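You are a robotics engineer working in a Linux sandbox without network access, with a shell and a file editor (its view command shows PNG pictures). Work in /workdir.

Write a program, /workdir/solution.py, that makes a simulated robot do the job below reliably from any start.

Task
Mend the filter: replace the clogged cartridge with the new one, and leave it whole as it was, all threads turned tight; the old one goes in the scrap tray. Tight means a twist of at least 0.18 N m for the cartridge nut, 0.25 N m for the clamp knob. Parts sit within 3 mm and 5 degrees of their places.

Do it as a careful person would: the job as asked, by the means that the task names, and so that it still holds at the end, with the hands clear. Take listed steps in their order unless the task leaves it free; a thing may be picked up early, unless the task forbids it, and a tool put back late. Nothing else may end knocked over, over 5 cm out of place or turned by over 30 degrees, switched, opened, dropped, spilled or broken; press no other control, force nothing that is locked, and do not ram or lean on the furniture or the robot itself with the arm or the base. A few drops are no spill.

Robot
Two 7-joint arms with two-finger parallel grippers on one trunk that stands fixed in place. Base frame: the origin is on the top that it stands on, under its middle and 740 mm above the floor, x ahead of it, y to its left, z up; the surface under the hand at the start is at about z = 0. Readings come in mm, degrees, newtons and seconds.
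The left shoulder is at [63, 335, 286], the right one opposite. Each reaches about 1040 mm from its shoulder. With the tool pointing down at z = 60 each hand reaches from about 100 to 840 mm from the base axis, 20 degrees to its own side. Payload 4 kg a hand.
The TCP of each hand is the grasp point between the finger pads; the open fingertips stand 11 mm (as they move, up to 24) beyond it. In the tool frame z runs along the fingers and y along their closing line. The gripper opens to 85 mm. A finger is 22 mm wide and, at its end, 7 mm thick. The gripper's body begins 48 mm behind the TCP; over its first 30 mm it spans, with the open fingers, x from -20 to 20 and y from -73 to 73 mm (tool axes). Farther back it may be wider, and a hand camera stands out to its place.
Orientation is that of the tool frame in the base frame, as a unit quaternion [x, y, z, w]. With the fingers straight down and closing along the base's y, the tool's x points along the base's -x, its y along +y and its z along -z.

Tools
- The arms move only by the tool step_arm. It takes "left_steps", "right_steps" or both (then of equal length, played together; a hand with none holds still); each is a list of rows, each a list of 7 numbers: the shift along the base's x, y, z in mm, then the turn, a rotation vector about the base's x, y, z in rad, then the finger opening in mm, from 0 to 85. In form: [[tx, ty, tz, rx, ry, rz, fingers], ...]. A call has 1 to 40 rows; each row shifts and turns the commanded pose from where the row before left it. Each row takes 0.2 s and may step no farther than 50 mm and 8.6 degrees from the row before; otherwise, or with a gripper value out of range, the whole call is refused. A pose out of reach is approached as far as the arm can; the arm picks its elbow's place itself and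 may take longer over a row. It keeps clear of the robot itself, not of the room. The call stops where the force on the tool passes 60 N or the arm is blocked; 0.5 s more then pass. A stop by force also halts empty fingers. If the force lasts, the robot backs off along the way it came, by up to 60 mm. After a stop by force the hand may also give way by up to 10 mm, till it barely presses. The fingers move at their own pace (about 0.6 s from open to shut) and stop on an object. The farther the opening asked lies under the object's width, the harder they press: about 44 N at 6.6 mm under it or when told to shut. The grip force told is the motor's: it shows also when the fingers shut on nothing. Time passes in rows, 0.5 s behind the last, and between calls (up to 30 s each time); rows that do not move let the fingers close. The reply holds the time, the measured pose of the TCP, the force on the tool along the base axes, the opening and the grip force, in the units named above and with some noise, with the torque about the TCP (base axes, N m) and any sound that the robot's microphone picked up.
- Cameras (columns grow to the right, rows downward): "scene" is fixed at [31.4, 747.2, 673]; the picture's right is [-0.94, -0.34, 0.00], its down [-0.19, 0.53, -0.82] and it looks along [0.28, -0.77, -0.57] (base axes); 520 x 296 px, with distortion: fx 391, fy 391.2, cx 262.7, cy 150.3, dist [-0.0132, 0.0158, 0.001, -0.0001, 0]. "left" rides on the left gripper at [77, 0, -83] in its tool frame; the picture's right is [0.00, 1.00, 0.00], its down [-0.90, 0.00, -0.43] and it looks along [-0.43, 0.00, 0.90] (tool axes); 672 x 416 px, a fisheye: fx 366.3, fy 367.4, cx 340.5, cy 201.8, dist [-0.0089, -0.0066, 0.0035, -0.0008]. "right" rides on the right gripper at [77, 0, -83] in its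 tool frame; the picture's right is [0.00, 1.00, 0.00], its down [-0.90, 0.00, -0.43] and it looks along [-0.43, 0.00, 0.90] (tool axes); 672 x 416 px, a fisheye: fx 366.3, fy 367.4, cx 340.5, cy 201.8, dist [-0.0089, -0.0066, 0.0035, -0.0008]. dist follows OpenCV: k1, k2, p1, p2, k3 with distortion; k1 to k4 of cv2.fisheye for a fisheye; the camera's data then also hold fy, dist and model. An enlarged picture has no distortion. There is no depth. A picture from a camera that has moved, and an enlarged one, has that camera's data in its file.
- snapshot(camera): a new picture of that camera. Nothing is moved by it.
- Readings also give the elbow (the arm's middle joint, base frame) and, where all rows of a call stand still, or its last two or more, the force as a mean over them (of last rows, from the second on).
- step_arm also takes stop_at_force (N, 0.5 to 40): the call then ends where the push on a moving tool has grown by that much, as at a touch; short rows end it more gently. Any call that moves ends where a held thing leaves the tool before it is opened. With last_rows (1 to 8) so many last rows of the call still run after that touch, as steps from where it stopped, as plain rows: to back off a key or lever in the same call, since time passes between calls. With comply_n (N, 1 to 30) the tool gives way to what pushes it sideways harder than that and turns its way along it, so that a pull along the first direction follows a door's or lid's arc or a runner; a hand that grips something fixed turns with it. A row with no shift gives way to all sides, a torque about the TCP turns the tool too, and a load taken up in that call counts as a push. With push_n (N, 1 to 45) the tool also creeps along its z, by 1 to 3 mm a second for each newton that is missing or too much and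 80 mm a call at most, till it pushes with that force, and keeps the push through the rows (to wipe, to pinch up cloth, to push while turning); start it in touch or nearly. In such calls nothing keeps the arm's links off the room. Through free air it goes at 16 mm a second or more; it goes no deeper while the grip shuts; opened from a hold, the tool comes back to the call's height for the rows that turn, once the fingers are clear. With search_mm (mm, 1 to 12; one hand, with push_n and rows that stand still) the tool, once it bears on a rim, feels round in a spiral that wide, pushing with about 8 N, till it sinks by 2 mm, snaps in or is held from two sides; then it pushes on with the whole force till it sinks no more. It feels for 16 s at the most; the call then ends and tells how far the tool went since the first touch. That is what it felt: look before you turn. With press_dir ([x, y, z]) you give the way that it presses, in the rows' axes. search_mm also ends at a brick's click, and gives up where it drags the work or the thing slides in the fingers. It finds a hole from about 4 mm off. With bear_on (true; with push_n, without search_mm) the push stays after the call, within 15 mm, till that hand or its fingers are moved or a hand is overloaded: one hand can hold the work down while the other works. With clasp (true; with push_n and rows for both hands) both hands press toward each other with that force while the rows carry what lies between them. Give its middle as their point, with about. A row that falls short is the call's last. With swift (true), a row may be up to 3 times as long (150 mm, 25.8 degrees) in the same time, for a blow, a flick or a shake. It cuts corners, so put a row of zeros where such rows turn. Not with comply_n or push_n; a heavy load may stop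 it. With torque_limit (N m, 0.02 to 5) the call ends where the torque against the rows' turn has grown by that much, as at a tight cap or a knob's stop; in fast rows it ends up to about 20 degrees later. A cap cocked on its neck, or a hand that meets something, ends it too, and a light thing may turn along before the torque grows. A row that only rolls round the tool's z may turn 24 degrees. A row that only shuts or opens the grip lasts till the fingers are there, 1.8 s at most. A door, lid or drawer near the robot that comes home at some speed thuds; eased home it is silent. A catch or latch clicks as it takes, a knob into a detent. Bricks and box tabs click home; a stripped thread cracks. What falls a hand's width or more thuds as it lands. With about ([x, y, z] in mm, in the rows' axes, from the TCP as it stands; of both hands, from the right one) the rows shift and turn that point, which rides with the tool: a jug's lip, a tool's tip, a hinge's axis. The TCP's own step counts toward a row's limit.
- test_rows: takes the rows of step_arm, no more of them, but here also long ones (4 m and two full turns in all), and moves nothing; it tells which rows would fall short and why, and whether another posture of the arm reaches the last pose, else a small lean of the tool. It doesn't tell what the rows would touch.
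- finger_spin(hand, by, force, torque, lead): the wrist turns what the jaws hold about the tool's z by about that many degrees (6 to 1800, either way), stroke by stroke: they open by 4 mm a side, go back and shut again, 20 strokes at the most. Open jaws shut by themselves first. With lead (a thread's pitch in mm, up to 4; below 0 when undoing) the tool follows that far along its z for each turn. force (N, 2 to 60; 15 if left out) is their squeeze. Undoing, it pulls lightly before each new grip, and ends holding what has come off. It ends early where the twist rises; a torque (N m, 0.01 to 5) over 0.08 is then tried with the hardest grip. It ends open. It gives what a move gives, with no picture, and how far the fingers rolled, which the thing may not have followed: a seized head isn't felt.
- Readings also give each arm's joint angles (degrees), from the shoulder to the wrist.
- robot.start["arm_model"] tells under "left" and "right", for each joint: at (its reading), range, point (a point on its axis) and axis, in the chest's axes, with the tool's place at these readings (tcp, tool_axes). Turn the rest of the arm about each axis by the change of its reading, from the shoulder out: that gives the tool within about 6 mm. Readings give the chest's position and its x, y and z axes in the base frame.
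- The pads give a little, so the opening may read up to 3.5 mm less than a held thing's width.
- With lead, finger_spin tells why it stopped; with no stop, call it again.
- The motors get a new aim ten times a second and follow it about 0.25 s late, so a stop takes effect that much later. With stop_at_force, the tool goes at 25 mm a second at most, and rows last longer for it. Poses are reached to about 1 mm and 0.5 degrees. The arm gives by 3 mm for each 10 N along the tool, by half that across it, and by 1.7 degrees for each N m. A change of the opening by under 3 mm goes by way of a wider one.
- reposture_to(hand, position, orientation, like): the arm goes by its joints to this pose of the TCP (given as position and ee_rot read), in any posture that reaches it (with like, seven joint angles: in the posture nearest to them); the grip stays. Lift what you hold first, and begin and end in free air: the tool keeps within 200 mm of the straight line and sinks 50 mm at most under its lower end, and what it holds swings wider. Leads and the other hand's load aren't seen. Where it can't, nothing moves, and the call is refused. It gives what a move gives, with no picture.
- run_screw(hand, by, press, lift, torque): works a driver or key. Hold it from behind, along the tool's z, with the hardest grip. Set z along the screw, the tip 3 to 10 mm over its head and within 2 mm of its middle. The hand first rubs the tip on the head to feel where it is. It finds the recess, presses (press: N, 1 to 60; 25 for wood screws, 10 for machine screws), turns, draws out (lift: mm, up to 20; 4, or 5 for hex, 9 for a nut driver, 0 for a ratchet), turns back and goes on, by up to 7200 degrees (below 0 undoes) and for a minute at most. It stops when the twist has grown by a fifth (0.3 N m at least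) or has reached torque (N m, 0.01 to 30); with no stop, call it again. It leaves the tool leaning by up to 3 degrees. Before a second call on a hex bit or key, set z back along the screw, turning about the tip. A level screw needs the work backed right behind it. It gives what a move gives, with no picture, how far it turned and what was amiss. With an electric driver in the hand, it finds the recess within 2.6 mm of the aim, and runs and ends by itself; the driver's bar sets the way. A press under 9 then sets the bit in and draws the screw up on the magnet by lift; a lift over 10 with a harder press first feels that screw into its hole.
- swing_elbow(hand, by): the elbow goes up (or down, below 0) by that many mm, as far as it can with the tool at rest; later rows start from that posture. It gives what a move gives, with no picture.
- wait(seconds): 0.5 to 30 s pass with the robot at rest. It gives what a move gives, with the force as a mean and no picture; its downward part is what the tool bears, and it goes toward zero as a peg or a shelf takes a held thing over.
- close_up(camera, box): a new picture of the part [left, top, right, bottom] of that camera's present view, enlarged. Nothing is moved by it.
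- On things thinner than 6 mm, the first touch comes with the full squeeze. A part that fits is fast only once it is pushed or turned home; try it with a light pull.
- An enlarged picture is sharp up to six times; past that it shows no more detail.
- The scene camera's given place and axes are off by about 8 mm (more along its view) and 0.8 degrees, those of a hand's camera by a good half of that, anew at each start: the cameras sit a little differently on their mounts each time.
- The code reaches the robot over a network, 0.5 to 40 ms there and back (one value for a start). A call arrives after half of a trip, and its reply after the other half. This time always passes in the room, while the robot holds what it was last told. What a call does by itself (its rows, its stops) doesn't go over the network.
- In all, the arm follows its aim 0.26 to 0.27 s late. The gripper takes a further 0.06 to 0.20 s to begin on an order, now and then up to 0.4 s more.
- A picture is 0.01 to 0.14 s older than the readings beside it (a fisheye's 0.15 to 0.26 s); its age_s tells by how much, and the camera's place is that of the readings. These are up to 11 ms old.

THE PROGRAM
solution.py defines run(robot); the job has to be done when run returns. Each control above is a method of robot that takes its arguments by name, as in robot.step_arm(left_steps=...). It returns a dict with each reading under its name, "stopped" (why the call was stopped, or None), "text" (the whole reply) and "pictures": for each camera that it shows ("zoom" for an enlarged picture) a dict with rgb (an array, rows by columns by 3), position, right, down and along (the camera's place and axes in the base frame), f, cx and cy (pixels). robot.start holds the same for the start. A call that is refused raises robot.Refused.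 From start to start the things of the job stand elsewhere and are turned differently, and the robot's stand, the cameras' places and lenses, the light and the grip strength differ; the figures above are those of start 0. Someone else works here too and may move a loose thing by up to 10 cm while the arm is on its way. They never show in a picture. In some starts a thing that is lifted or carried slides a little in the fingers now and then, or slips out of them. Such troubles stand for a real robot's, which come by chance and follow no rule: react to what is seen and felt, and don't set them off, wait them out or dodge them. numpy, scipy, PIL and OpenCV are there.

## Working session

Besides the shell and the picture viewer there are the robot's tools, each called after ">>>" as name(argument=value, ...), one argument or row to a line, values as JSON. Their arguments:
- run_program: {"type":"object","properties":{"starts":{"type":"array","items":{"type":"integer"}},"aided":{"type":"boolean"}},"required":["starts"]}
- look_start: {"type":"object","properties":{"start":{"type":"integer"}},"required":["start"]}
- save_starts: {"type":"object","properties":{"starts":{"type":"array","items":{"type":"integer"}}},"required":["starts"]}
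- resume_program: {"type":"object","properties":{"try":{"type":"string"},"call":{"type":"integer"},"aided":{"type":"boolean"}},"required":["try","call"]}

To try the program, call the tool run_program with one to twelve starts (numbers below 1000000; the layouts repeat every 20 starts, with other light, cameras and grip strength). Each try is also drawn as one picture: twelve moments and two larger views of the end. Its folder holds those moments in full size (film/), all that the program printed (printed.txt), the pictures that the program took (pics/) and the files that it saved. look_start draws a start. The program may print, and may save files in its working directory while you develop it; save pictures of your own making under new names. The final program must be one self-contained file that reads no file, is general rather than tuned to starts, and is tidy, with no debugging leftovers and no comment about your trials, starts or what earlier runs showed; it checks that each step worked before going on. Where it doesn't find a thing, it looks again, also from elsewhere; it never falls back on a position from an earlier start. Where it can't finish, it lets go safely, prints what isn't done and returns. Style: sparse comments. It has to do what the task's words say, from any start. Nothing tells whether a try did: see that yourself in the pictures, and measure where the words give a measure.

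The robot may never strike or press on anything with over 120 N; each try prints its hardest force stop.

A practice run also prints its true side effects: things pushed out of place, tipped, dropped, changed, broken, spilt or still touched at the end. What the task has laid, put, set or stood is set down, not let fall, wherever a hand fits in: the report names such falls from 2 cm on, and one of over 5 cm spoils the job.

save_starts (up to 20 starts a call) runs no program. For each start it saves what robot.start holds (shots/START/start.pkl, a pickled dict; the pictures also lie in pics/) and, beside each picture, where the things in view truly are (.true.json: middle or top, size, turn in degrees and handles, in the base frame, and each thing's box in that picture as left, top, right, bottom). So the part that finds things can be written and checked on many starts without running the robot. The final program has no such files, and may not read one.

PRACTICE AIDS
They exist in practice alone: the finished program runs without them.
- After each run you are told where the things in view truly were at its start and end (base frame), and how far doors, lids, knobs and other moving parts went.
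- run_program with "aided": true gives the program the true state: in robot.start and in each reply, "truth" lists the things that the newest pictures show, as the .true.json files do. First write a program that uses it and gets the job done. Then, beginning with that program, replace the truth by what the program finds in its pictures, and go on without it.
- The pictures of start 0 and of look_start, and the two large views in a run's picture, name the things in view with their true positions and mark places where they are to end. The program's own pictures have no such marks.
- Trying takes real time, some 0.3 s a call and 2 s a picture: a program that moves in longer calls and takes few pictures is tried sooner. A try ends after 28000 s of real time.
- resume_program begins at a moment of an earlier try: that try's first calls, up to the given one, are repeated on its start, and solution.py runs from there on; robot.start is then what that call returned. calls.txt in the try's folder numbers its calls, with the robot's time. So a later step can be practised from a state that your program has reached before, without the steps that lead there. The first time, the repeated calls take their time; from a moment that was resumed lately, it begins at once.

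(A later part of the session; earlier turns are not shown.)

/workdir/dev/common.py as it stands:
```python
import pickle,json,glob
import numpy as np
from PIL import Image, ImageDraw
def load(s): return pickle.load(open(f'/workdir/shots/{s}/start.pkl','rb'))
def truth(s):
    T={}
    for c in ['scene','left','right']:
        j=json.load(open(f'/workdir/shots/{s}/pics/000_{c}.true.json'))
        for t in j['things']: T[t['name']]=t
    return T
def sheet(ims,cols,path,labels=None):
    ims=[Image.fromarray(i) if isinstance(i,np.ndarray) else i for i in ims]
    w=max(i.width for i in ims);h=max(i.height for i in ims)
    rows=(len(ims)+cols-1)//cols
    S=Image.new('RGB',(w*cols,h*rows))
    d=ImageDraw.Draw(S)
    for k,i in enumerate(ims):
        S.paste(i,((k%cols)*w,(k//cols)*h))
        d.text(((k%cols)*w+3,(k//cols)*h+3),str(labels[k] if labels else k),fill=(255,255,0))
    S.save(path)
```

```bash
cd /workdir/dev; python3 -c "
from common import *
S=[1,2,5,8,9,12]
D={s:pickle.load(open(f'../runs/010_start{s}/data.pkl','rb')) for s in S}
sheet([D[s][i]['pic']['rgb'] for i in (0,1) for s in S],3,'../view/a.png')
D=pickle.load(open(f'../runs/010_start2/data.pkl','rb'));E=pickle.load(open(f'../runs/010_start17/data.pkl','rb'))
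sheet([d['pic']['rgb'] for d in [D[2],D[3],D[4],E[5],E[6],D[7]]],3,'../view/b.png')
"
```

```text
(no output)
```

View /workdir/view/a.png

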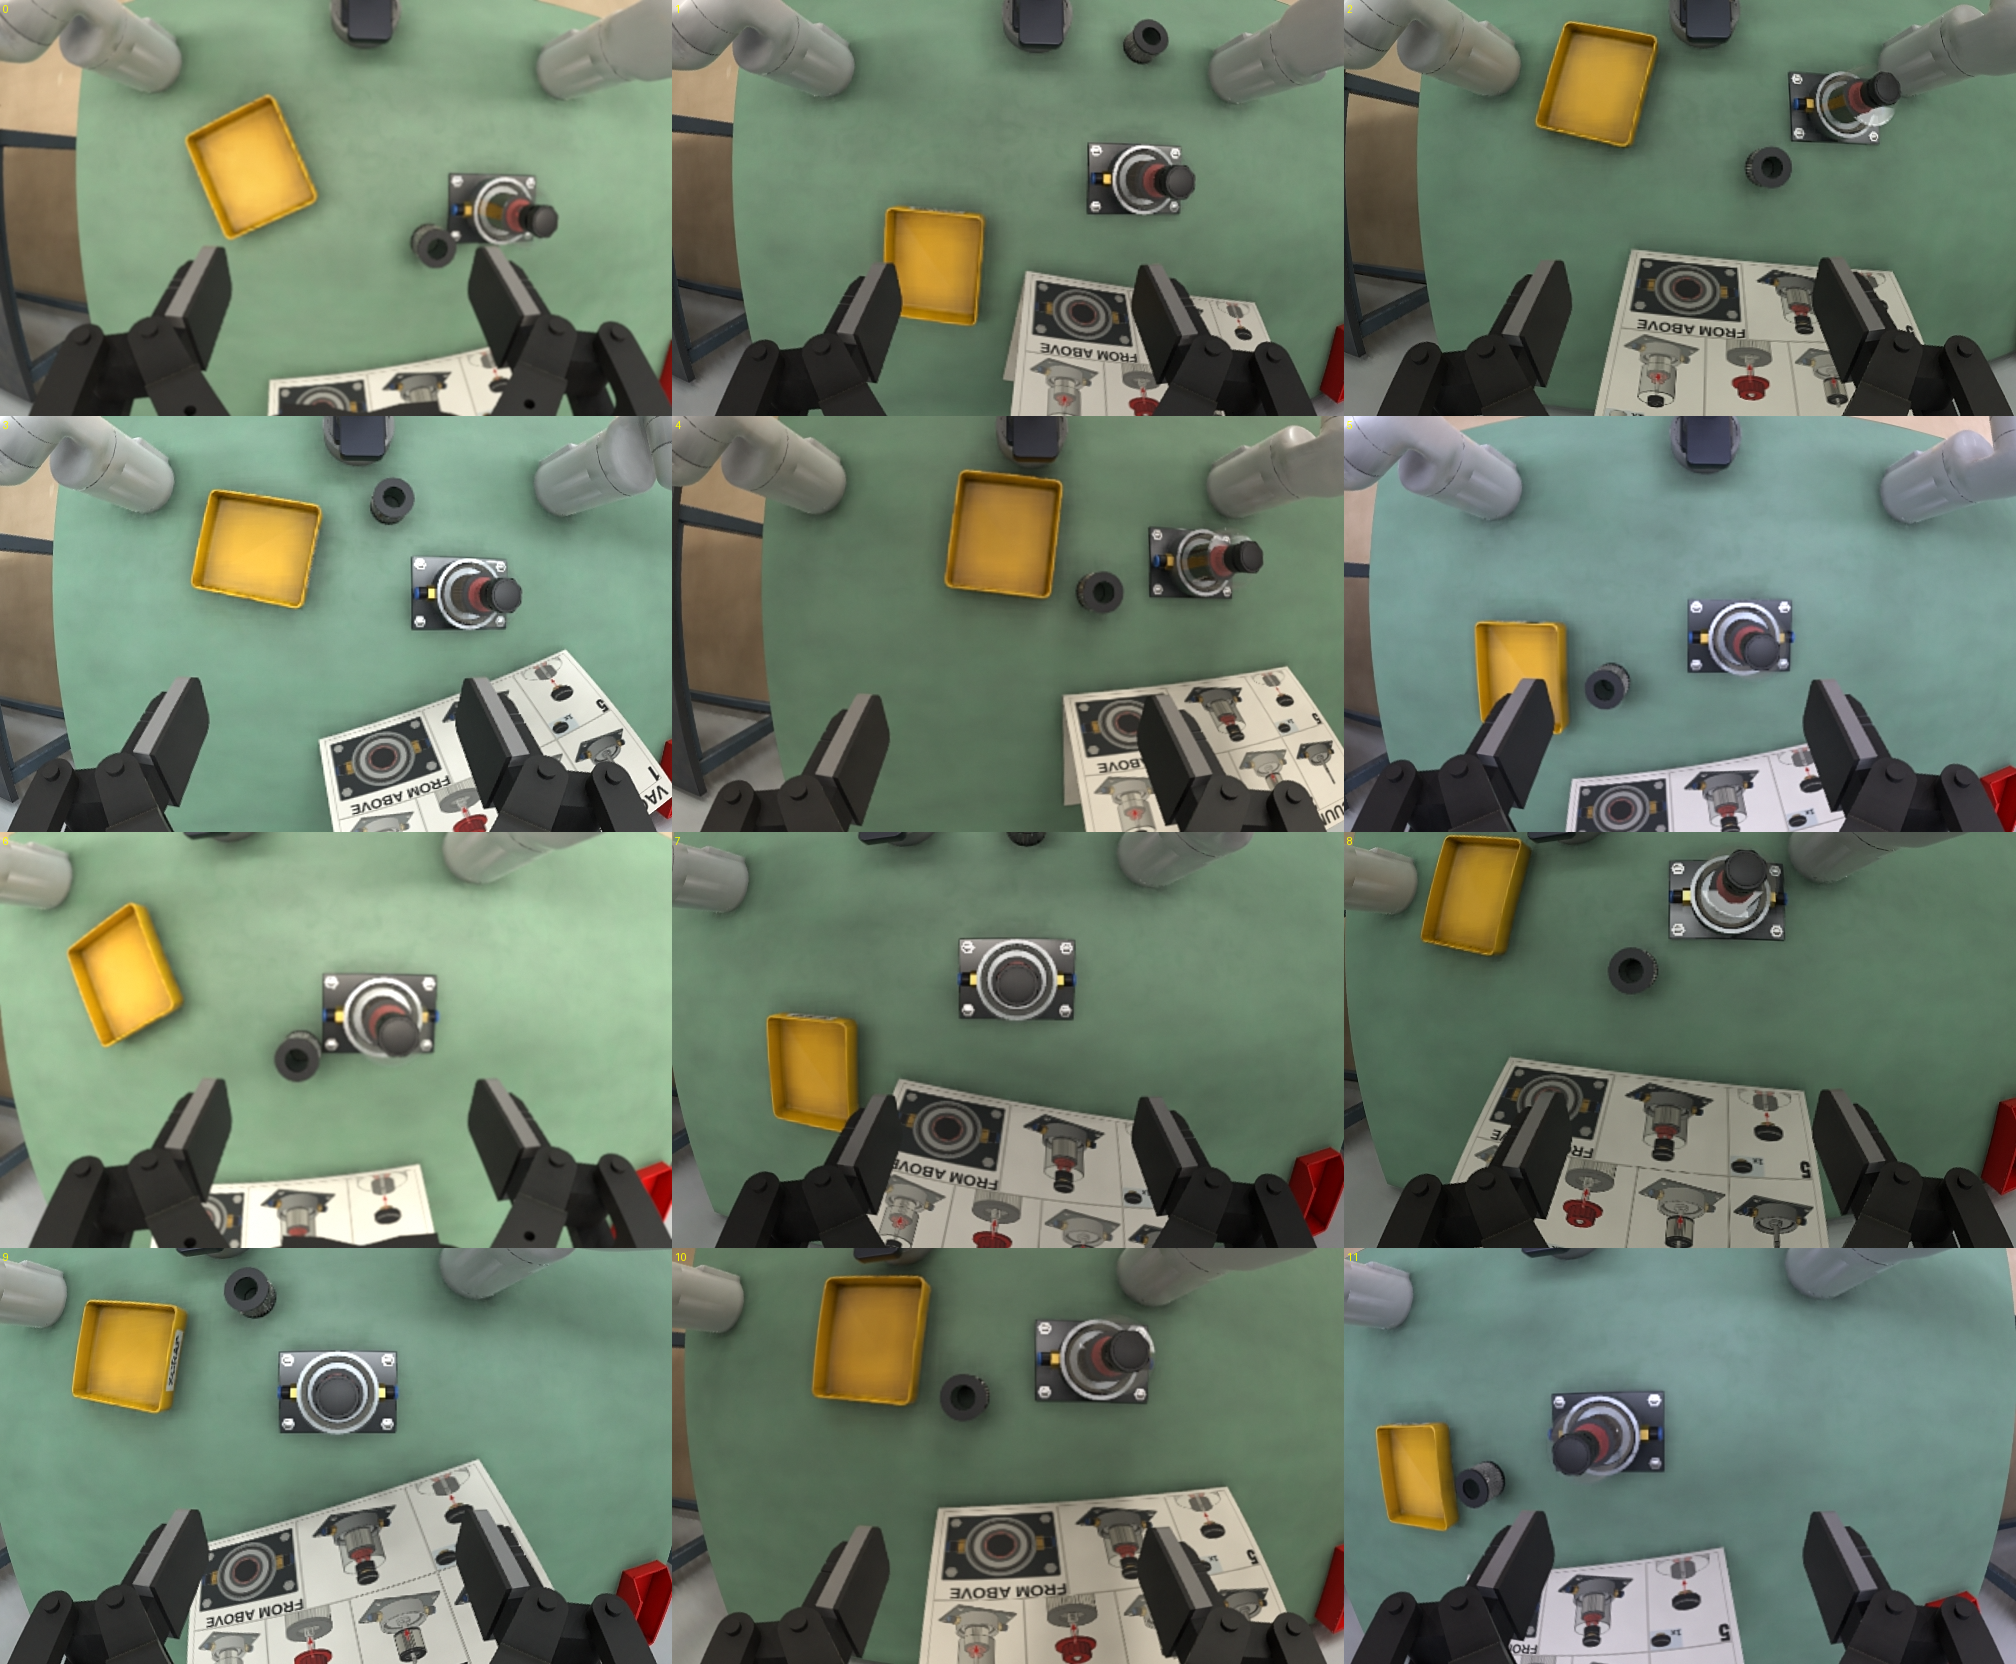

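View /workdir/view/b.png

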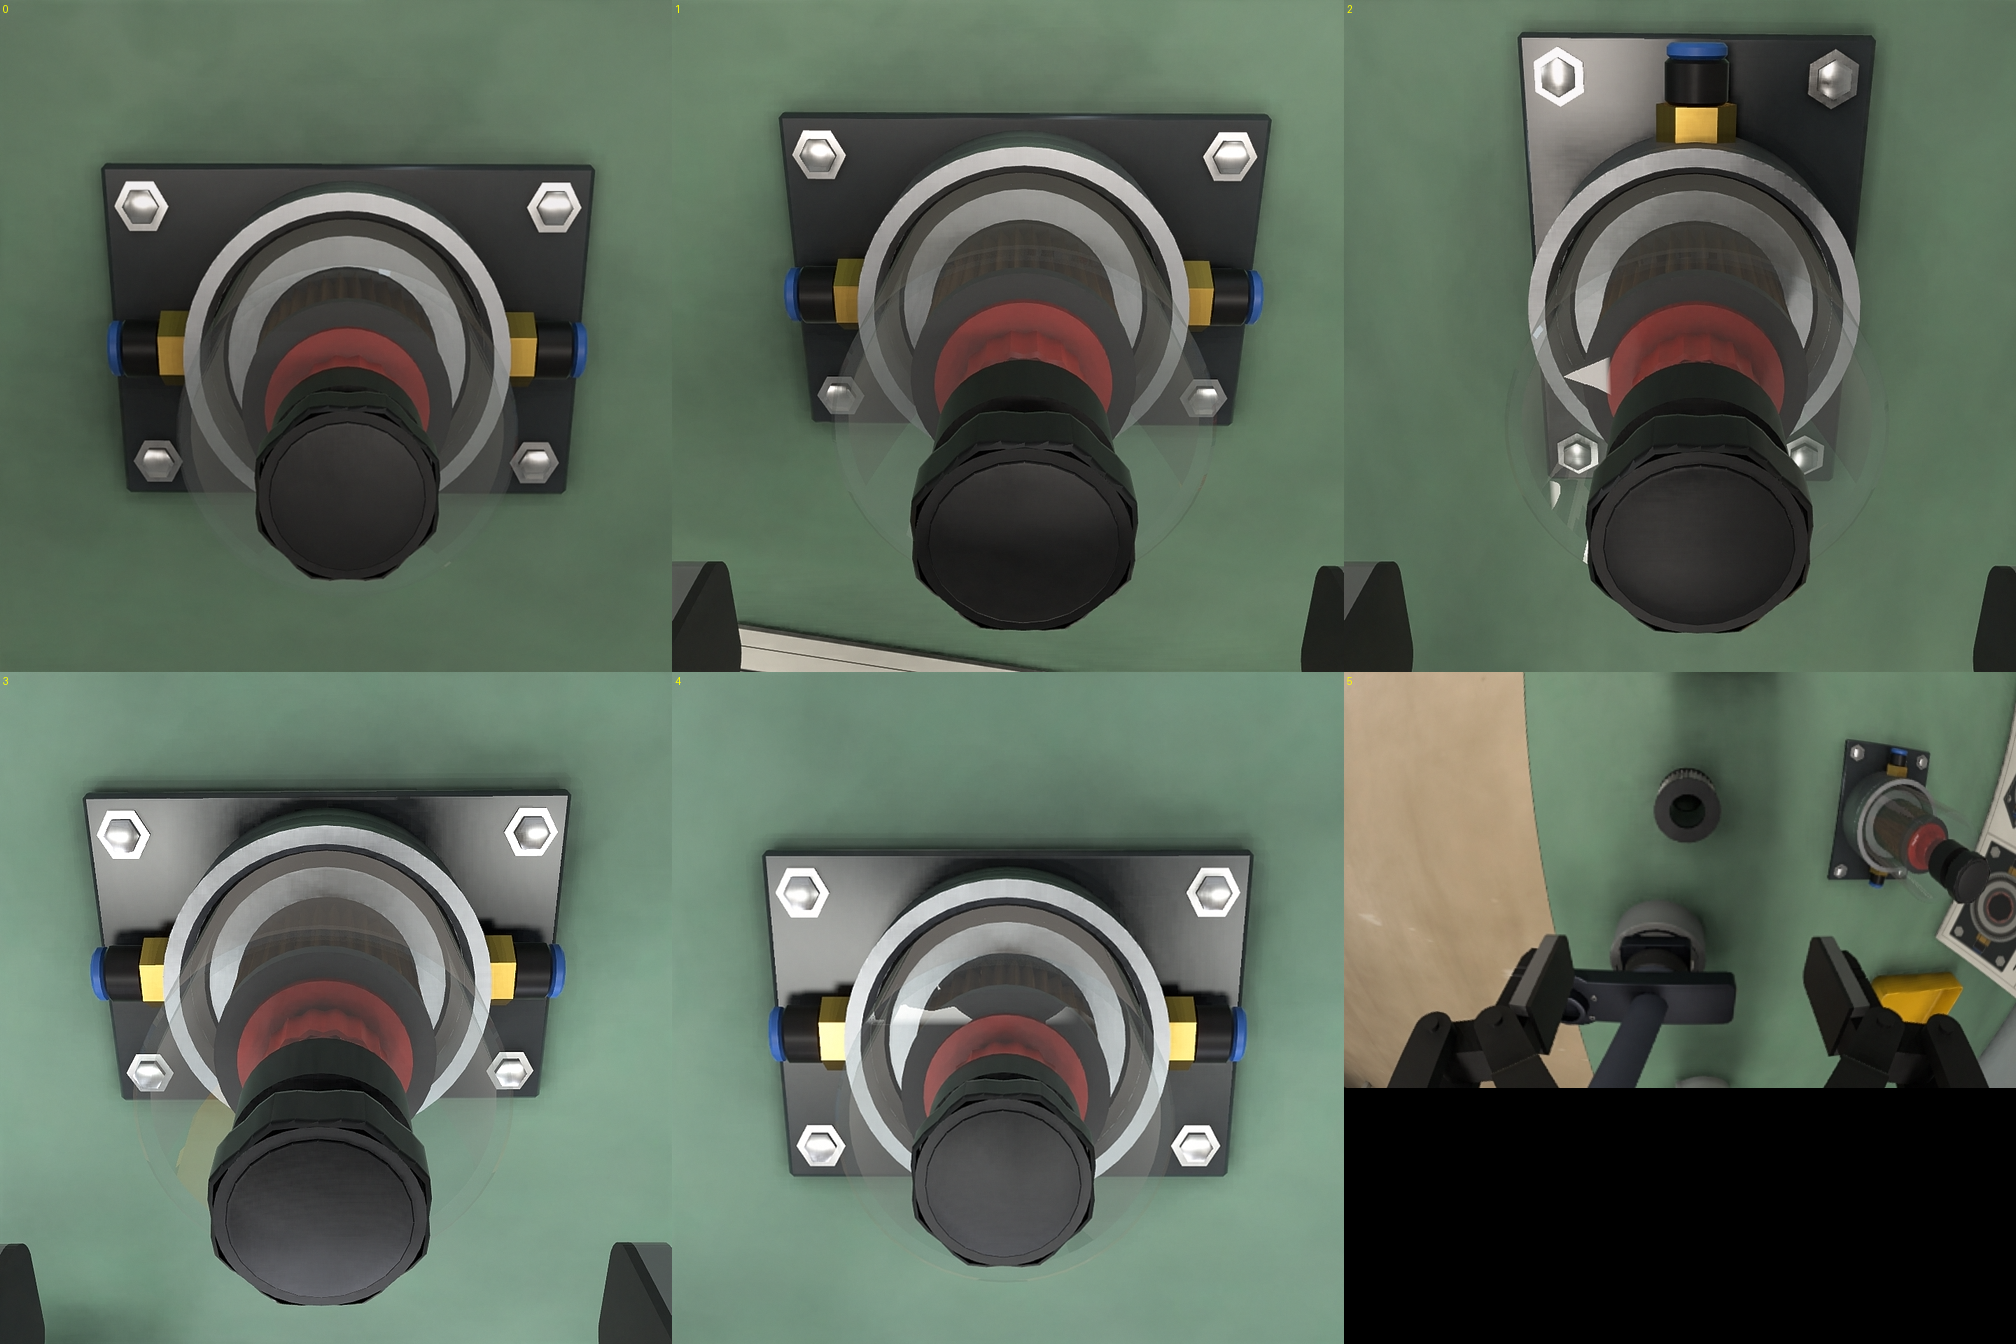

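```bash
cd /workdir/dev; cat > vis0.py <<'E'
import numpy as np, cv2
from scipy.spatial.transform import Rotation as Rot
from scipy.optimize import least_squares
from scipy.ndimage import map_coordinates
class View:
    def __init__(s,pic):
        s.pic=pic; s.rgb=pic['rgb']; s.c0=np.array(pic['position'],float)
        s.R0=Rot.from_matrix([pic['right'],pic['down'],pic['along']]).as_matrix()
        s.f=np.array([pic['f'],pic.get('fy',pic['f'])]); s.k=pic.get('dist') if pic.get('model')=='fisheye' else None
        s.o=np.array([pic['cx'],pic['cy']]); s.set(np.zeros(6))
        s.log=np.log(s.rgb.astype(np.float32)+15)
    def set(s,fix):
        s.R=Rot.from_rotvec(np.radians(fix[:3])).as_matrix()@s.R0; s.c=s.c0+fix[3:]@s.R0
        return s
    def project(s,X):
        P=(X-s.c)@s.R.T
        if s.k is None: return P[...,:2]/P[...,2:]*s.f+s.o
        r=np.hypot(P[...,0],P[...,1])+1e-9; t=np.arctan2(r,P[...,2]); t2=t*t; k=s.k
        return P[...,:2]*(t*(1+t2*(k[0]+t2*(k[1]+t2*(k[2]+t2*k[3]))))/r)[...,None]*s.f+s.o
    def ray(s,u):
        m=(np.array(u,float)-s.o)/s.f
        if s.k is None: return np.r_[m,1]@s.R
        r=np.hypot(*m); return np.r_[m/r*np.sin(r),np.cos(r)]@s.R
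    def on(s,u,z):
        d=s.ray(u); return s.c+d*(z-s.c[2])/d[2]
def circ(c,r,z,n=90):
    a=np.arange(n)*2*np.pi/n
    return np.c_[c[0]+r*np.cos(a),c[1]+r*np.sin(a),np.full(n,z)]
E
python3 -c "
from common import *
from vis0 import *
ims=[]
for s in [2,17,8]:
    D=pickle.load(open(f'../runs/010_start{s}/data.pkl','rb')); F=truth(s)['filter cover']['centre'][:2]
    for d in D[3:5]:
        v=View(d['pic']); im=v.rgb.copy()
        for r,z in [(48,40),(43,40),(36,34),(21,89),(27,89),(15.5,158)]:
            for u in v.project(circ(F,r,z)): cv2.circle(im,tuple(int(x) for x in u),1,(255,255,0),-1)
        ims.append(im)
    p=D[3]; v=View(p['pic']); R=Rot.from_quat(p['q']); print(R.inv().apply(v.c-p['p']).round(1), R.inv().apply(v.R).round(3).tolist())
sheet(ims,3,'../view/a.png')
print([ (load(s)['right_joint angles'][-1], load(s)['left_joint angles'][-1], load(s)['right_ee_rot']) for s in range(20)])
"
```

```text
[ 76.4   0.3 -83.4] [[0.001, 1.0, -0.002], [-0.902, -0.0, -0.432], [-0.432, 0.002, 0.902]]
[ 77.9  -0.9 -83.8] [[-0.002, 1.0, -0.001], [-0.903, -0.002, -0.43], [-0.43, 0.0, 0.903]]
[ 77.7   0.2 -83.9] [[-0.001, 1.0, 0.001], [-0.902, -0.001, -0.432], [-0.432, -0.002, 0.902]]
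[(142.9, 151.9, [0.0, 1.0, 0.001, 0.0]), (138.3, -160.8, [0.0, 1.0, 0.0, 0.0]), (139.0, -148.6, [0.0, 1.0, 0.0, 0.0]), (141.7, 159.4, [0.0, 1.0, 0.0, 0.0]), (141.1, 151.2, [0.0, 1.0, 0.0, 0.0]), (132.5, -149.7, [0.0, 1.0, 0.0, 0.0]), (135.2, -160.1, [0.0, 1.0, 0.0, 0.0]), (141.9, -164.1, [0.0, 1.0, 0.0, 0.0]), (140.7, 151.9, [0.0, 1.0, 0.0, 0.0]), (132.5, -146.8, [0.0, 1.0, 0.0, 0.0]), (136.9, -157.9, [0.0, 1.0, 0.001, 0.0]), (140.8, -149.0, [0.0, 1.0, 0.0, 0.0]), (135.9, 143.3, [0.0, 1.0, 0.0, 0.0]), (129.8, -143.3, [0.0, 1.0, 0.0, 0.0]), (132.5, -161.2, [0.0, 1.0, 0.0, 0.0]), (140.3, 151.2, [0.0, 1.0, 0.0, 0.001]), (140.8, -150.8, [0.0, 1.0, 0.0, 0.0]), (138.6, 133.1, [0.0, 1.0, 0.0, 0.0]), (135.2, 117.0, [0.0, 1.0, 0.0, 0.0]), (136.7, -149.1, [0.0, 1.0, 0.0, 0.0])]
```

View /workdir/view/a.png

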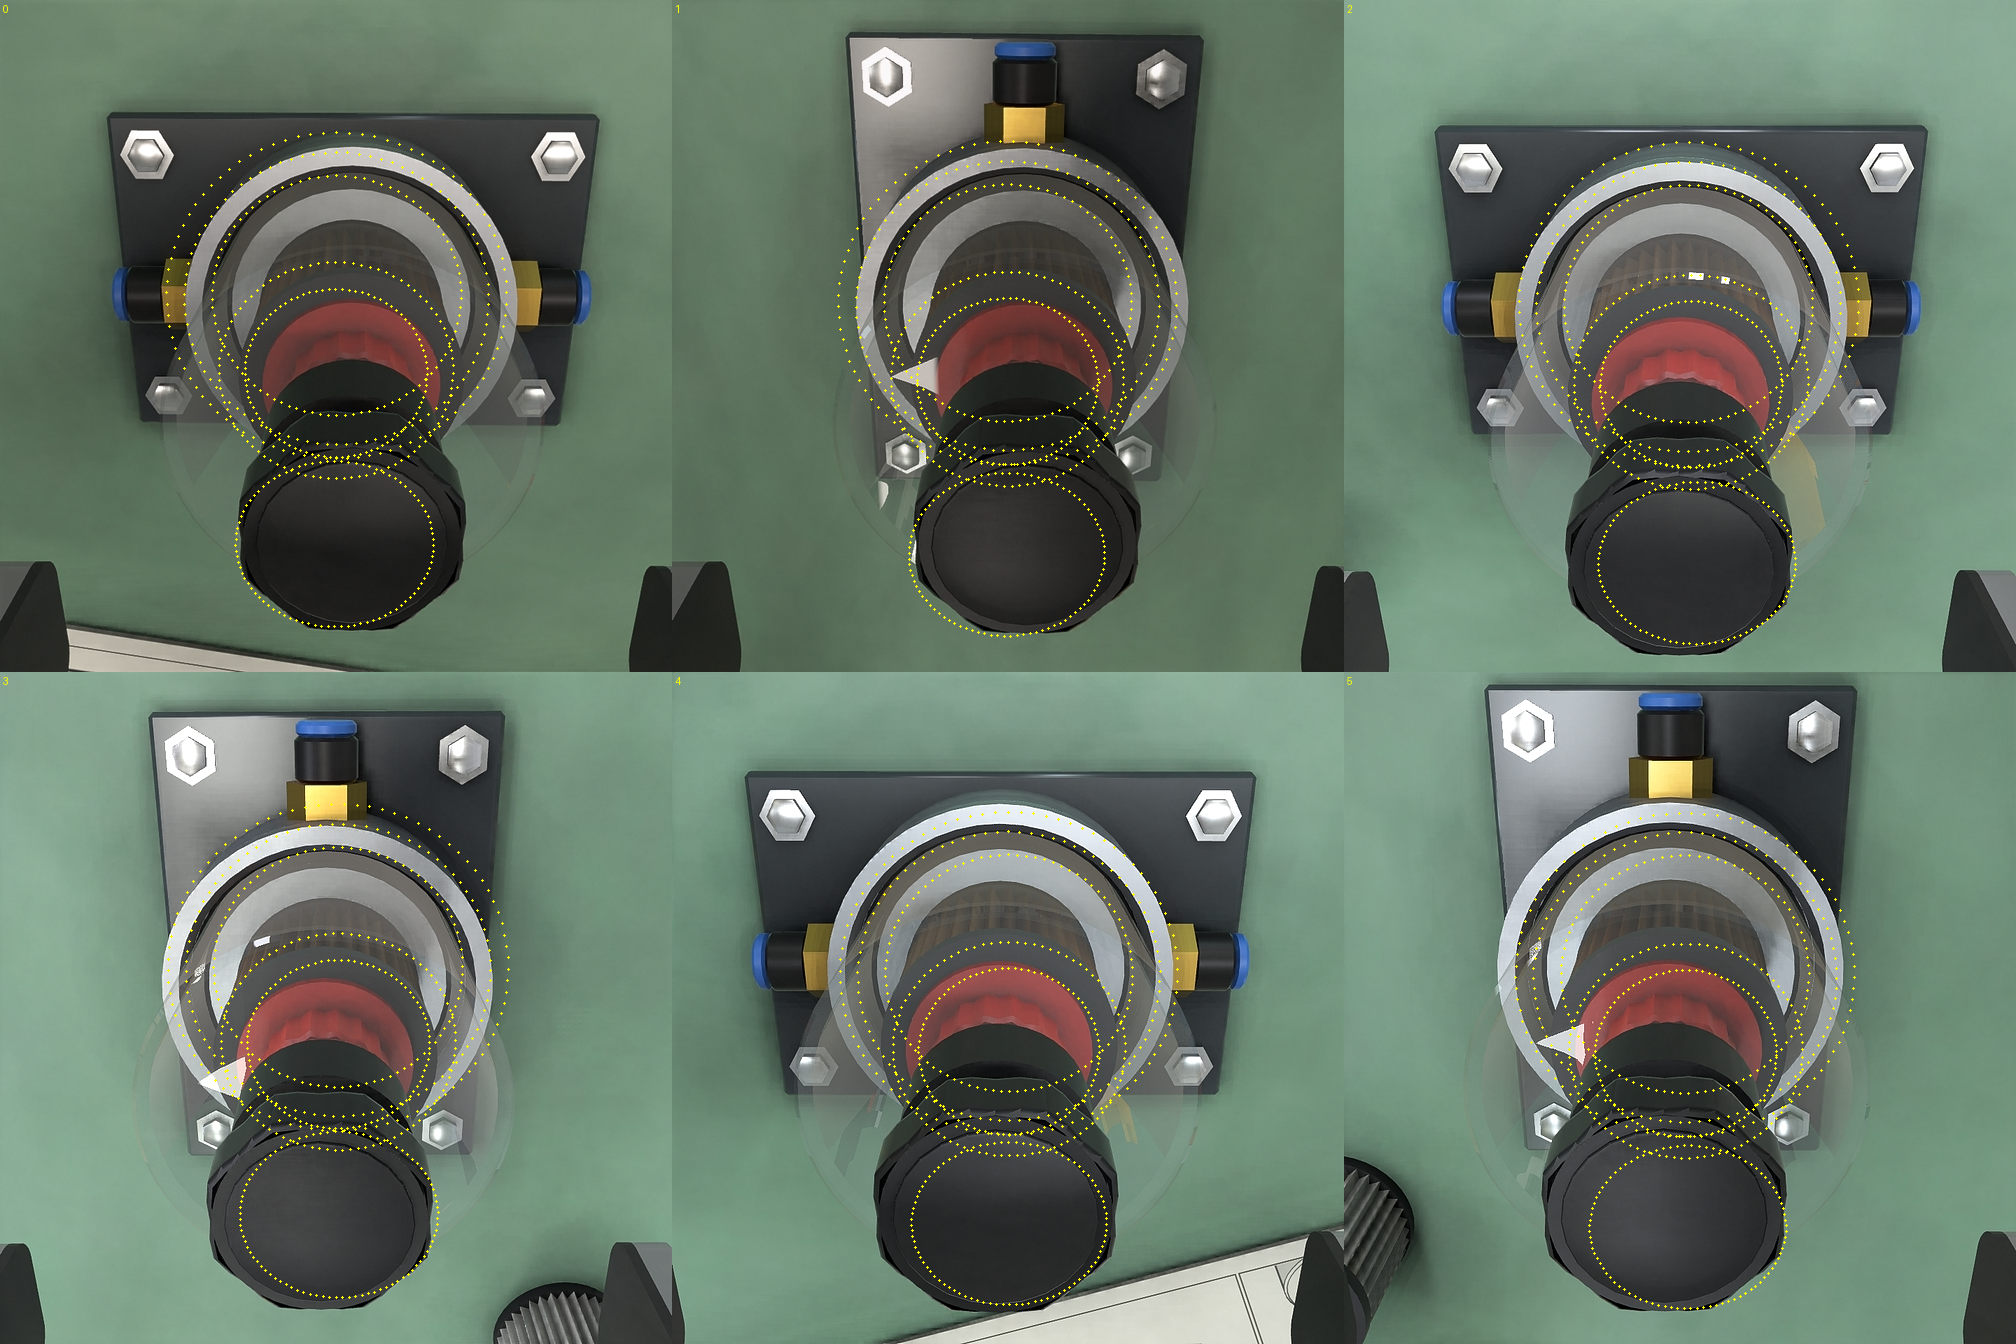

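```bash
cd /workdir; ls; ls dev runs; cat dev/common.py; cat dev/vis0.py; cat dev/base.py; cat solution.py | tail -60
```

```text
dev
pics
runs
shots
solution.py
start0
view
dev:
base.py
common.py
sh.py
vis0.py

runs:
002_start0
003_start0
004_start0
005_start0
006_start0
007_start0
008_start0
009_start0
010_start1
010_start11
010_start12
010_start16
010_start17
010_start19
010_start2
010_start3
010_start5
010_start7
010_start8
010_start9
import pickle,json,glob
import numpy as np
from PIL import Image, ImageDraw
def load(s): return pickle.load(open(f'/workdir/shots/{s}/start.pkl','rb'))
def truth(s):
    T={}
    for c in ['scene','left','right']:
        j=json.load(open(f'/workdir/shots/{s}/pics/000_{c}.true.json'))
        for t in j['things']: T[t['name']]=t
    return T
def sheet(ims,cols,path,labels=None):
    ims=[Image.fromarray(i) if isinstance(i,np.ndarray) else i for i in ims]
    w=max(i.width for i in ims);h=max(i.height for i in ims)
    rows=(len(ims)+cols-1)//cols
    S=Image.new('RGB',(w*cols,h*rows))
    d=ImageDraw.Draw(S)
    for k,i in enumerate(ims):
        S.paste(i,((k%cols)*w,(k//cols)*h))
        d.text(((k%cols)*w+3,(k//cols)*h+3),str(labels[k] if labels else k),fill=(255,255,0))
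    S.save(path)
import numpy as np, cv2
from scipy.spatial.transform import Rotation as Rot
from scipy.optimize import least_squares
from scipy.ndimage import map_coordinates
class View:
    def __init__(s,pic):
        s.pic=pic; s.rgb=pic['rgb']; s.c0=np.array(pic['position'],float)
        s.R0=Rot.from_matrix([pic['right'],pic['down'],pic['along']]).as_matrix()
        s.f=np.array([pic['f'],pic.get('fy',pic['f'])]); s.k=pic.get('dist') if pic.get('model')=='fisheye' else None
        s.o=np.array([pic['cx'],pic['cy']]); s.set(np.zeros(6))
        s.log=np.log(s.rgb.astype(np.float32)+15)
    def set(s,fix):
        s.R=Rot.from_rotvec(np.radians(fix[:3])).as_matrix()@s.R0; s.c=s.c0+fix[3:]@s.R0
        return s
    def project(s,X):
        P=(X-s.c)@s.R.T
        if s.k is None: return P[...,:2]/P[...,2:]*s.f+s.o
        r=np.hypot(P[...,0],P[...,1])+1e-9; t=np.arctan2(r,P[...,2]); t2=t*t; k=s.k
        return P[...,:2]*(t*(1+t2*(k[0]+t2*(k[1]+t2*(k[2]+t2*k[3]))))/r)[...,None]*s.f+s.o
    def ray(s,u):
        m=(np.array(u,float)-s.o)/s.f
        if s.k is None: return np.r_[m,1]@s.R
        r=np.hypot(*m); return np.r_[m/r*np.sin(r),np.cos(r)]@s.R
    def on(s,u,z):
        d=s.ray(u); return s.c+d*(z-s.c[2])/d[2]
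def circ(c,r,z,n=90):
    a=np.arange(n)*2*np.pi/n
    return np.c_[c[0]+r*np.cos(a),c[1]+r*np.sin(a),np.full(n,z)]
import numpy as np, cv2, pickle
from scipy.spatial.transform import Rotation as Rot
DOWN = Rot.from_quat([0,1,0,0])
def yawed(a, tilt=0): 
    return Rot.from_euler('z',a,degrees=True)*Rot.from_euler('y',-tilt,degrees=True)*DOWN
class Arm:
    def __init__(s, robot, hand):
        s.r=robot; s.h=hand; s.last=robot.start
        s.p=np.array(s.last[hand+'_position'],float); s.R=Rot.from_quat(s.last[hand+'_ee_rot']); s.g=85
    def sync(s):
        s.p=np.array(s.last[s.h+'_position'],float); s.R=Rot.from_quat(s.last[s.h+'_ee_rot'])
    def go(s,p=None,R=None,g=None,step=45,**kw):
        p=s.p if p is None else np.array(p,float); R=s.R if R is None else R
        if g is not None: s.g=g
        d=p-s.p; rv=(R*s.R.inv()).as_rotvec()
        n=int(max(1,np.ceil(np.linalg.norm(d)/step),np.ceil(np.degrees(np.linalg.norm(rv))/8)))
        rows=[[*map(float,d/n),*map(float,rv/n),float(s.g)]]*n
        for i in range(0,n,40):
            s.last=s.r.step_arm(**{s.h+'_steps':rows[i:i+40]},**kw)
            if s.last['stopped']: break
        s.p=p; s.R=R
        if s.last['stopped']: s.sync()
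        return s.last
def brief(r,h='left'):
    print(r['clock'],'p',r[h+'_position'],'q',r[h+'_ee_rot'],'F',r[h+'_contact_force'],'T',r[h+'_torque'],'w',r[h+'_gripper_width'],'gf',r[h+'_grip_force'],'J',r[h+'_joint angles'],'stop',r['stopped'],list(r.get('pictures',{})))
def extra(r):
    return [l for l in r['text'].split('\n') if not l.startswith(('left_','right_','chest','clock'))]
def show(tag,r,h='right'):
    q=Rot.from_quat(r[h+'_ee_rot']); x=q.apply([-1,0,0])
    print(tag,r['clock'],'p',r[h+'_position'],'yaw %.1f'%np.degrees(np.arctan2(x[1],x[0])),'F',r[h+'_contact_force'],'T',r[h+'_torque'],'w',r[h+'_gripper_width'],'gf',r[h+'_grip_force'],'j7',r[h+'_joint angles'][-1],'stop',r['stopped'],extra(r))
def tr(r,*names):
    for t in r.get('truth',[]):
        if t['name'] in names: print('   truth',t['name'],t.get('centre'),t.get('yaw'),t.get('tilt'),t.get('foot_top_z'))
def roll(deg,g,dz=0,per=24):
    n=int(np.ceil(abs(deg)/per))
    return [[0,0,dz/n,0,0,float(np.radians(deg/n)),g]]*n
def still(n,g): return [[0,0,0,0,0,0,g]]*n
class Log:
    def __init__(s,r): s._r=r; s.start=r.start; s.n=0
    def __getattr__(s,name):
        def f(**k):
            r=getattr(s._r,name)(**k); s.n+=1
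            h='left' if ('left_steps' in k or k.get('hand')=='left') else 'right'
            if h+'_position' in r:
                q=Rot.from_quat(r[h+'_ee_rot']); x=q.apply([-1,0,0])
                ex=[l.replace("joints allow a turn about the tool's z of",'roll')[:170] for l in extra(r)]
                print(s.n,name[:6],h[0],r['clock'],'p',r[h+'_position'],'yaw %.1f'%np.degrees(np.arctan2(x[1],x[0])),'F',r.get(h+'_mean force',r[h+'_contact_force']),'T',r[h+'_torque'],'w',r[h+'_gripper_width'],'gf',r[h+'_grip_force'],'j7',r[h+'_joint angles'][-1],ex)
            elif name=='test_rows': print(s.n,name,r['text'])
            return r
        return f
def exact(a,p,n=3,tol=0.35):
    a.go(p)
    for i in range(n):
        e=np.array(p)-a.last[a.h+'_position']
        if np.abs(e).max()<tol: break
        a.p=np.array(a.last[a.h+'_position']); a.go(p)
def show(tag,r,h='right'):
    q=Rot.from_quat(r[h+'_ee_rot']); x=q.apply([-1,0,0])
    print(tag,r['clock'],'p',r[h+'_position'],'yaw %.1f'%np.degrees(np.arctan2(x[1],x[0])),'F',r[h+'_contact_force'],'T',r[h+'_torque'],'w',r[h+'_gripper_width'],'gf',r[h+'_grip_force'],'j7',r[h+'_joint angles'][-1],'stop',r['stopped'],extra(r))
def tr(r,*names):
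    for t in r.get('truth',[]):
        if t['name'] in names: print('   truth',t['name'],t.get('centre'),t.get('yaw'),t.get('tilt'),t.get('foot_top_z'))
def roll(deg,g,dz=0,per=24):
    n=int(np.ceil(abs(deg)/per))
    return [[0,0,dz/n,0,0,float(np.radians(deg/n)),g]]*n
def still(n,g): return [[0,0,0,0,0,0,g]]*n
class Log:
    def __init__(s,r): s._r=r; s.start=r.start; s.n=0
    def __getattr__(s,name):
        def f(**k):
            r=getattr(s._r,name)(**k); s.n+=1
            h='left' if ('left_steps' in k or k.get('hand')=='left') else 'right'
            if h+'_position' in r:
                q=Rot.from_quat(r[h+'_ee_rot']); x=q.apply([-1,0,0])
                ex=[l.replace("joints allow a turn about the tool's z of",'roll')[:170] for l in extra(r)]
                print(s.n,name[:6],h[0],r['clock'],'p',r[h+'_position'],'yaw %.1f'%np.degrees(np.arctan2(x[1],x[0])),'F',r.get(h+'_mean force',r[h+'_contact_force']),'T',r[h+'_torque'],'w',r[h+'_gripper_width'],'gf',r[h+'_grip_force'],'j7',r[h+'_joint angles'][-1],ex)
            elif name=='test_rows': print(s.n,name,r['text'])
            return r
        return f
def exact(a,p,n=3,tol=0.35):
    a.go(p)
    for i in range(n):
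        e=np.array(p)-a.last[a.h+'_position']
        if np.abs(e).max()<tol: break
        a.p=np.array(a.last[a.h+'_position']); a.go(p)
def cam_pose(c,yaw,tilt):
    R=yawed(yaw,tilt); return np.array(c,float)-R.apply([77,0,-83]),R
def box_at(pic0,R,p,X,half):
    cam=p+R.apply([77,0,-83]); d=R.inv().apply(np.array(X)-cam)
    v=np.array([d[1],d@[-.903,0,-.43],d@[-.43,0,.903]]); th=np.arctan2(np.hypot(*v[:2]),v[2]); u=v[:2]/np.hypot(*v[:2])*th*pic0['f']+[pic0['cx'],pic0['cy']]
    return [int(max(0,u[0]-half)),int(max(0,u[1]-half)),int(min(672,u[0]+half)),int(min(416,u[1]+half))]
def run(robot):
    robot=Log(robot); data=[]
    def keep(tag,r):
        pic=list(r['pictures'].values())[0]
        data.append(dict(tag=tag,pic=pic,p=a.last['right_position'],q=a.last['right_ee_rot'],truth=r.get('truth')))
    l=Arm(robot,'left'); a=Arm(robot,'right'); p0=robot.start['pictures']['right']
    l.go([300,580,430],yawed(-30))
    p,R=cam_pose([230,-30,520],0,-22); a.go(p,R); r=robot.snapshot(camera='right'); keep('survey',r)
    T={t['name']:t for t in r['truth']}
    p,R=cam_pose([220,150,470],0,-15); a.go(p,R); r=robot.snapshot(camera='right'); keep('survey',r)
    T.update({t['name']:t for t in r['truth']})
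    F=np.array(T['filter cover']['centre'][:2])
    a.go([*F,290],yawed(0)); keep('cal',robot.close_up(camera='right',box=box_at(p0,a.R,a.p,[*F,40],95)))
    a.go([*F,185],yawed(0)); keep('cal',robot.close_up(camera='right',box=box_at(p0,a.R,a.p,[*F,70],130)))
    for s in (1,-1):
        print(robot.test_rows(right_steps=[[0,0,-65,0,0,0,85]]+[[0,0,0,0,0,s*float(np.radians(15)),85]]*(8 if s>0 else 24))['text'][:0])
    for yaw in (-90,-180):
        a.go([*F,185],yawed(yaw)); keep('cal',robot.close_up(camera='right',box=box_at(p0,a.R,a.p,[*F,70],130)))
    a.go([*F,290],yawed(-180)); keep('cal',robot.close_up(camera='right',box=box_at(p0,a.R,a.p,[*F,40],95)))
    a.go([*F,290],yawed(-90))
    N=np.array(T['new cartridge']['centre'][:2])
    a.go([*N,250],yawed(-90)); keep('new',robot.snapshot(camera='right'))
    for s in (1,-1):
        robot.test_rows(right_steps=[[0,0,-186,0,0,0,85]]+[[0,0,0,0,0,s*float(np.radians(15)),85]]*12)
    pickle.dump(data,open('data.pkl','wb'))
```

```bash
cd /workdir; cat > /tmp/v.py <<'E'
import sys; sys.path.insert(0,'dev')
from common import *
ims=[]
for s in [1,2,3]:
    D=pickle.load(open(f'runs/010_start{s}/data.pkl','rb'))
    for k in (0,2,3,4):
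        ims.append(Image.fromarray(D[k]['pic']['rgb']).resize((480,480 if k else 297)))
sheet(ims,4,'view/a.png')
D=pickle.load(open(f'runs/010_start1/data.pkl','rb'))
print(json.dumps(D[3]['truth'],indent=0)[:3000])
print({k:v for k,v in D[3]['pic'].items() if k!='rgb'})
print({k:v for k,v in D[0]['pic'].items() if k!='rgb'})
E
python /tmp/v.py
```

```text
[
{
"name": "new cartridge",
"centre": [
334.0,
97.0,
28.0
],
"size": [
54.0,
54.0,
55.0
],
"yaw": 59.0,
"tilt": 0,
"foot_top_z": [
0.0,
55.0
]
},
{
"name": "filter cover",
"centre": [
285.0,
200.0,
85.0
],
"size": [
80.0,
80.0,
102.0
],
"yaw": -90.0,
"tilt": 0,
"foot_top_z": [
34.0,
136.0
]
},
{
"name": "cartridge nut",
"centre": [
285.0,
200.0,
98.0
],
"size": [
42.0,
42.0,
18.0
],
"yaw": -90.0,
"tilt": 0,
"foot_top_z": [
89.0,
107.0
]
},
{
"name": "clamp knob",
"centre": [
285.0,
200.0,
147.0
],
"size": [
40.0,
40.0,
22.0
],
"yaw": -90.0,
"tilt": 0,
"foot_top_z": [
136.0,
158.0
]
},
{
"name": "clogged cartridge",
"centre": [
285.0,
200.0,
62.0
],
"size": [
54.0,
54.0,
55.0
],
"yaw": -90.0,
"tilt": 0,
"foot_top_z": [
34.0,
89.0
]
},
{
"name": "scrap",
"top": [
228.0,
-160.0,
4.0
],
"size": [
134.0,
154.0
],
"yaw": -66.0
},
{
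"name": "leaflet",
"centre": [
633.0,
74.0,
133.0
],
"size": [
420.0,
193.0,
265.0
],
"yaw": -82.0,
"tilt": 0,
"foot_top_z": [
0.0,
265.0
]
},
{
"name": "scrap tray",
"centre": [
228.0,
-160.0,
20.0
],
"size": [
140.0,
160.0,
40.0
],
"yaw": -66.0,
"tilt": 0,
"foot_top_z": [
0.0,
40.0
]
}
]
{'position': array([207.8, 199.9, 267.8]), 'right': array([7.0e-04, 1.0e+00, 2.2e-03]), 'down': array([ 0.9015, -0.0016,  0.4328]), 'along': array([ 0.4328,  0.0016, -0.9015]), 'f': 843.1, 'cx': 337.4, 'cy': 413.1, 'age_s': 0.227}
{'position': array([227.2, -30.7, 521.3]), 'right': array([9.e-04, 1.e+00, 6.e-04]), 'down': array([ 9.976e-01, -9.000e-04,  7.020e-02]), 'along': array([ 7.020e-02,  4.000e-04, -9.976e-01]), 'f': 366.3, 'cx': 340.5, 'cy': 201.8, 'fy': 367.4, 'dist': array([-0.0089, -0.0066,  0.0035, -0.0008]), 'model': 'fisheye', 'age_s': 0.219}
```

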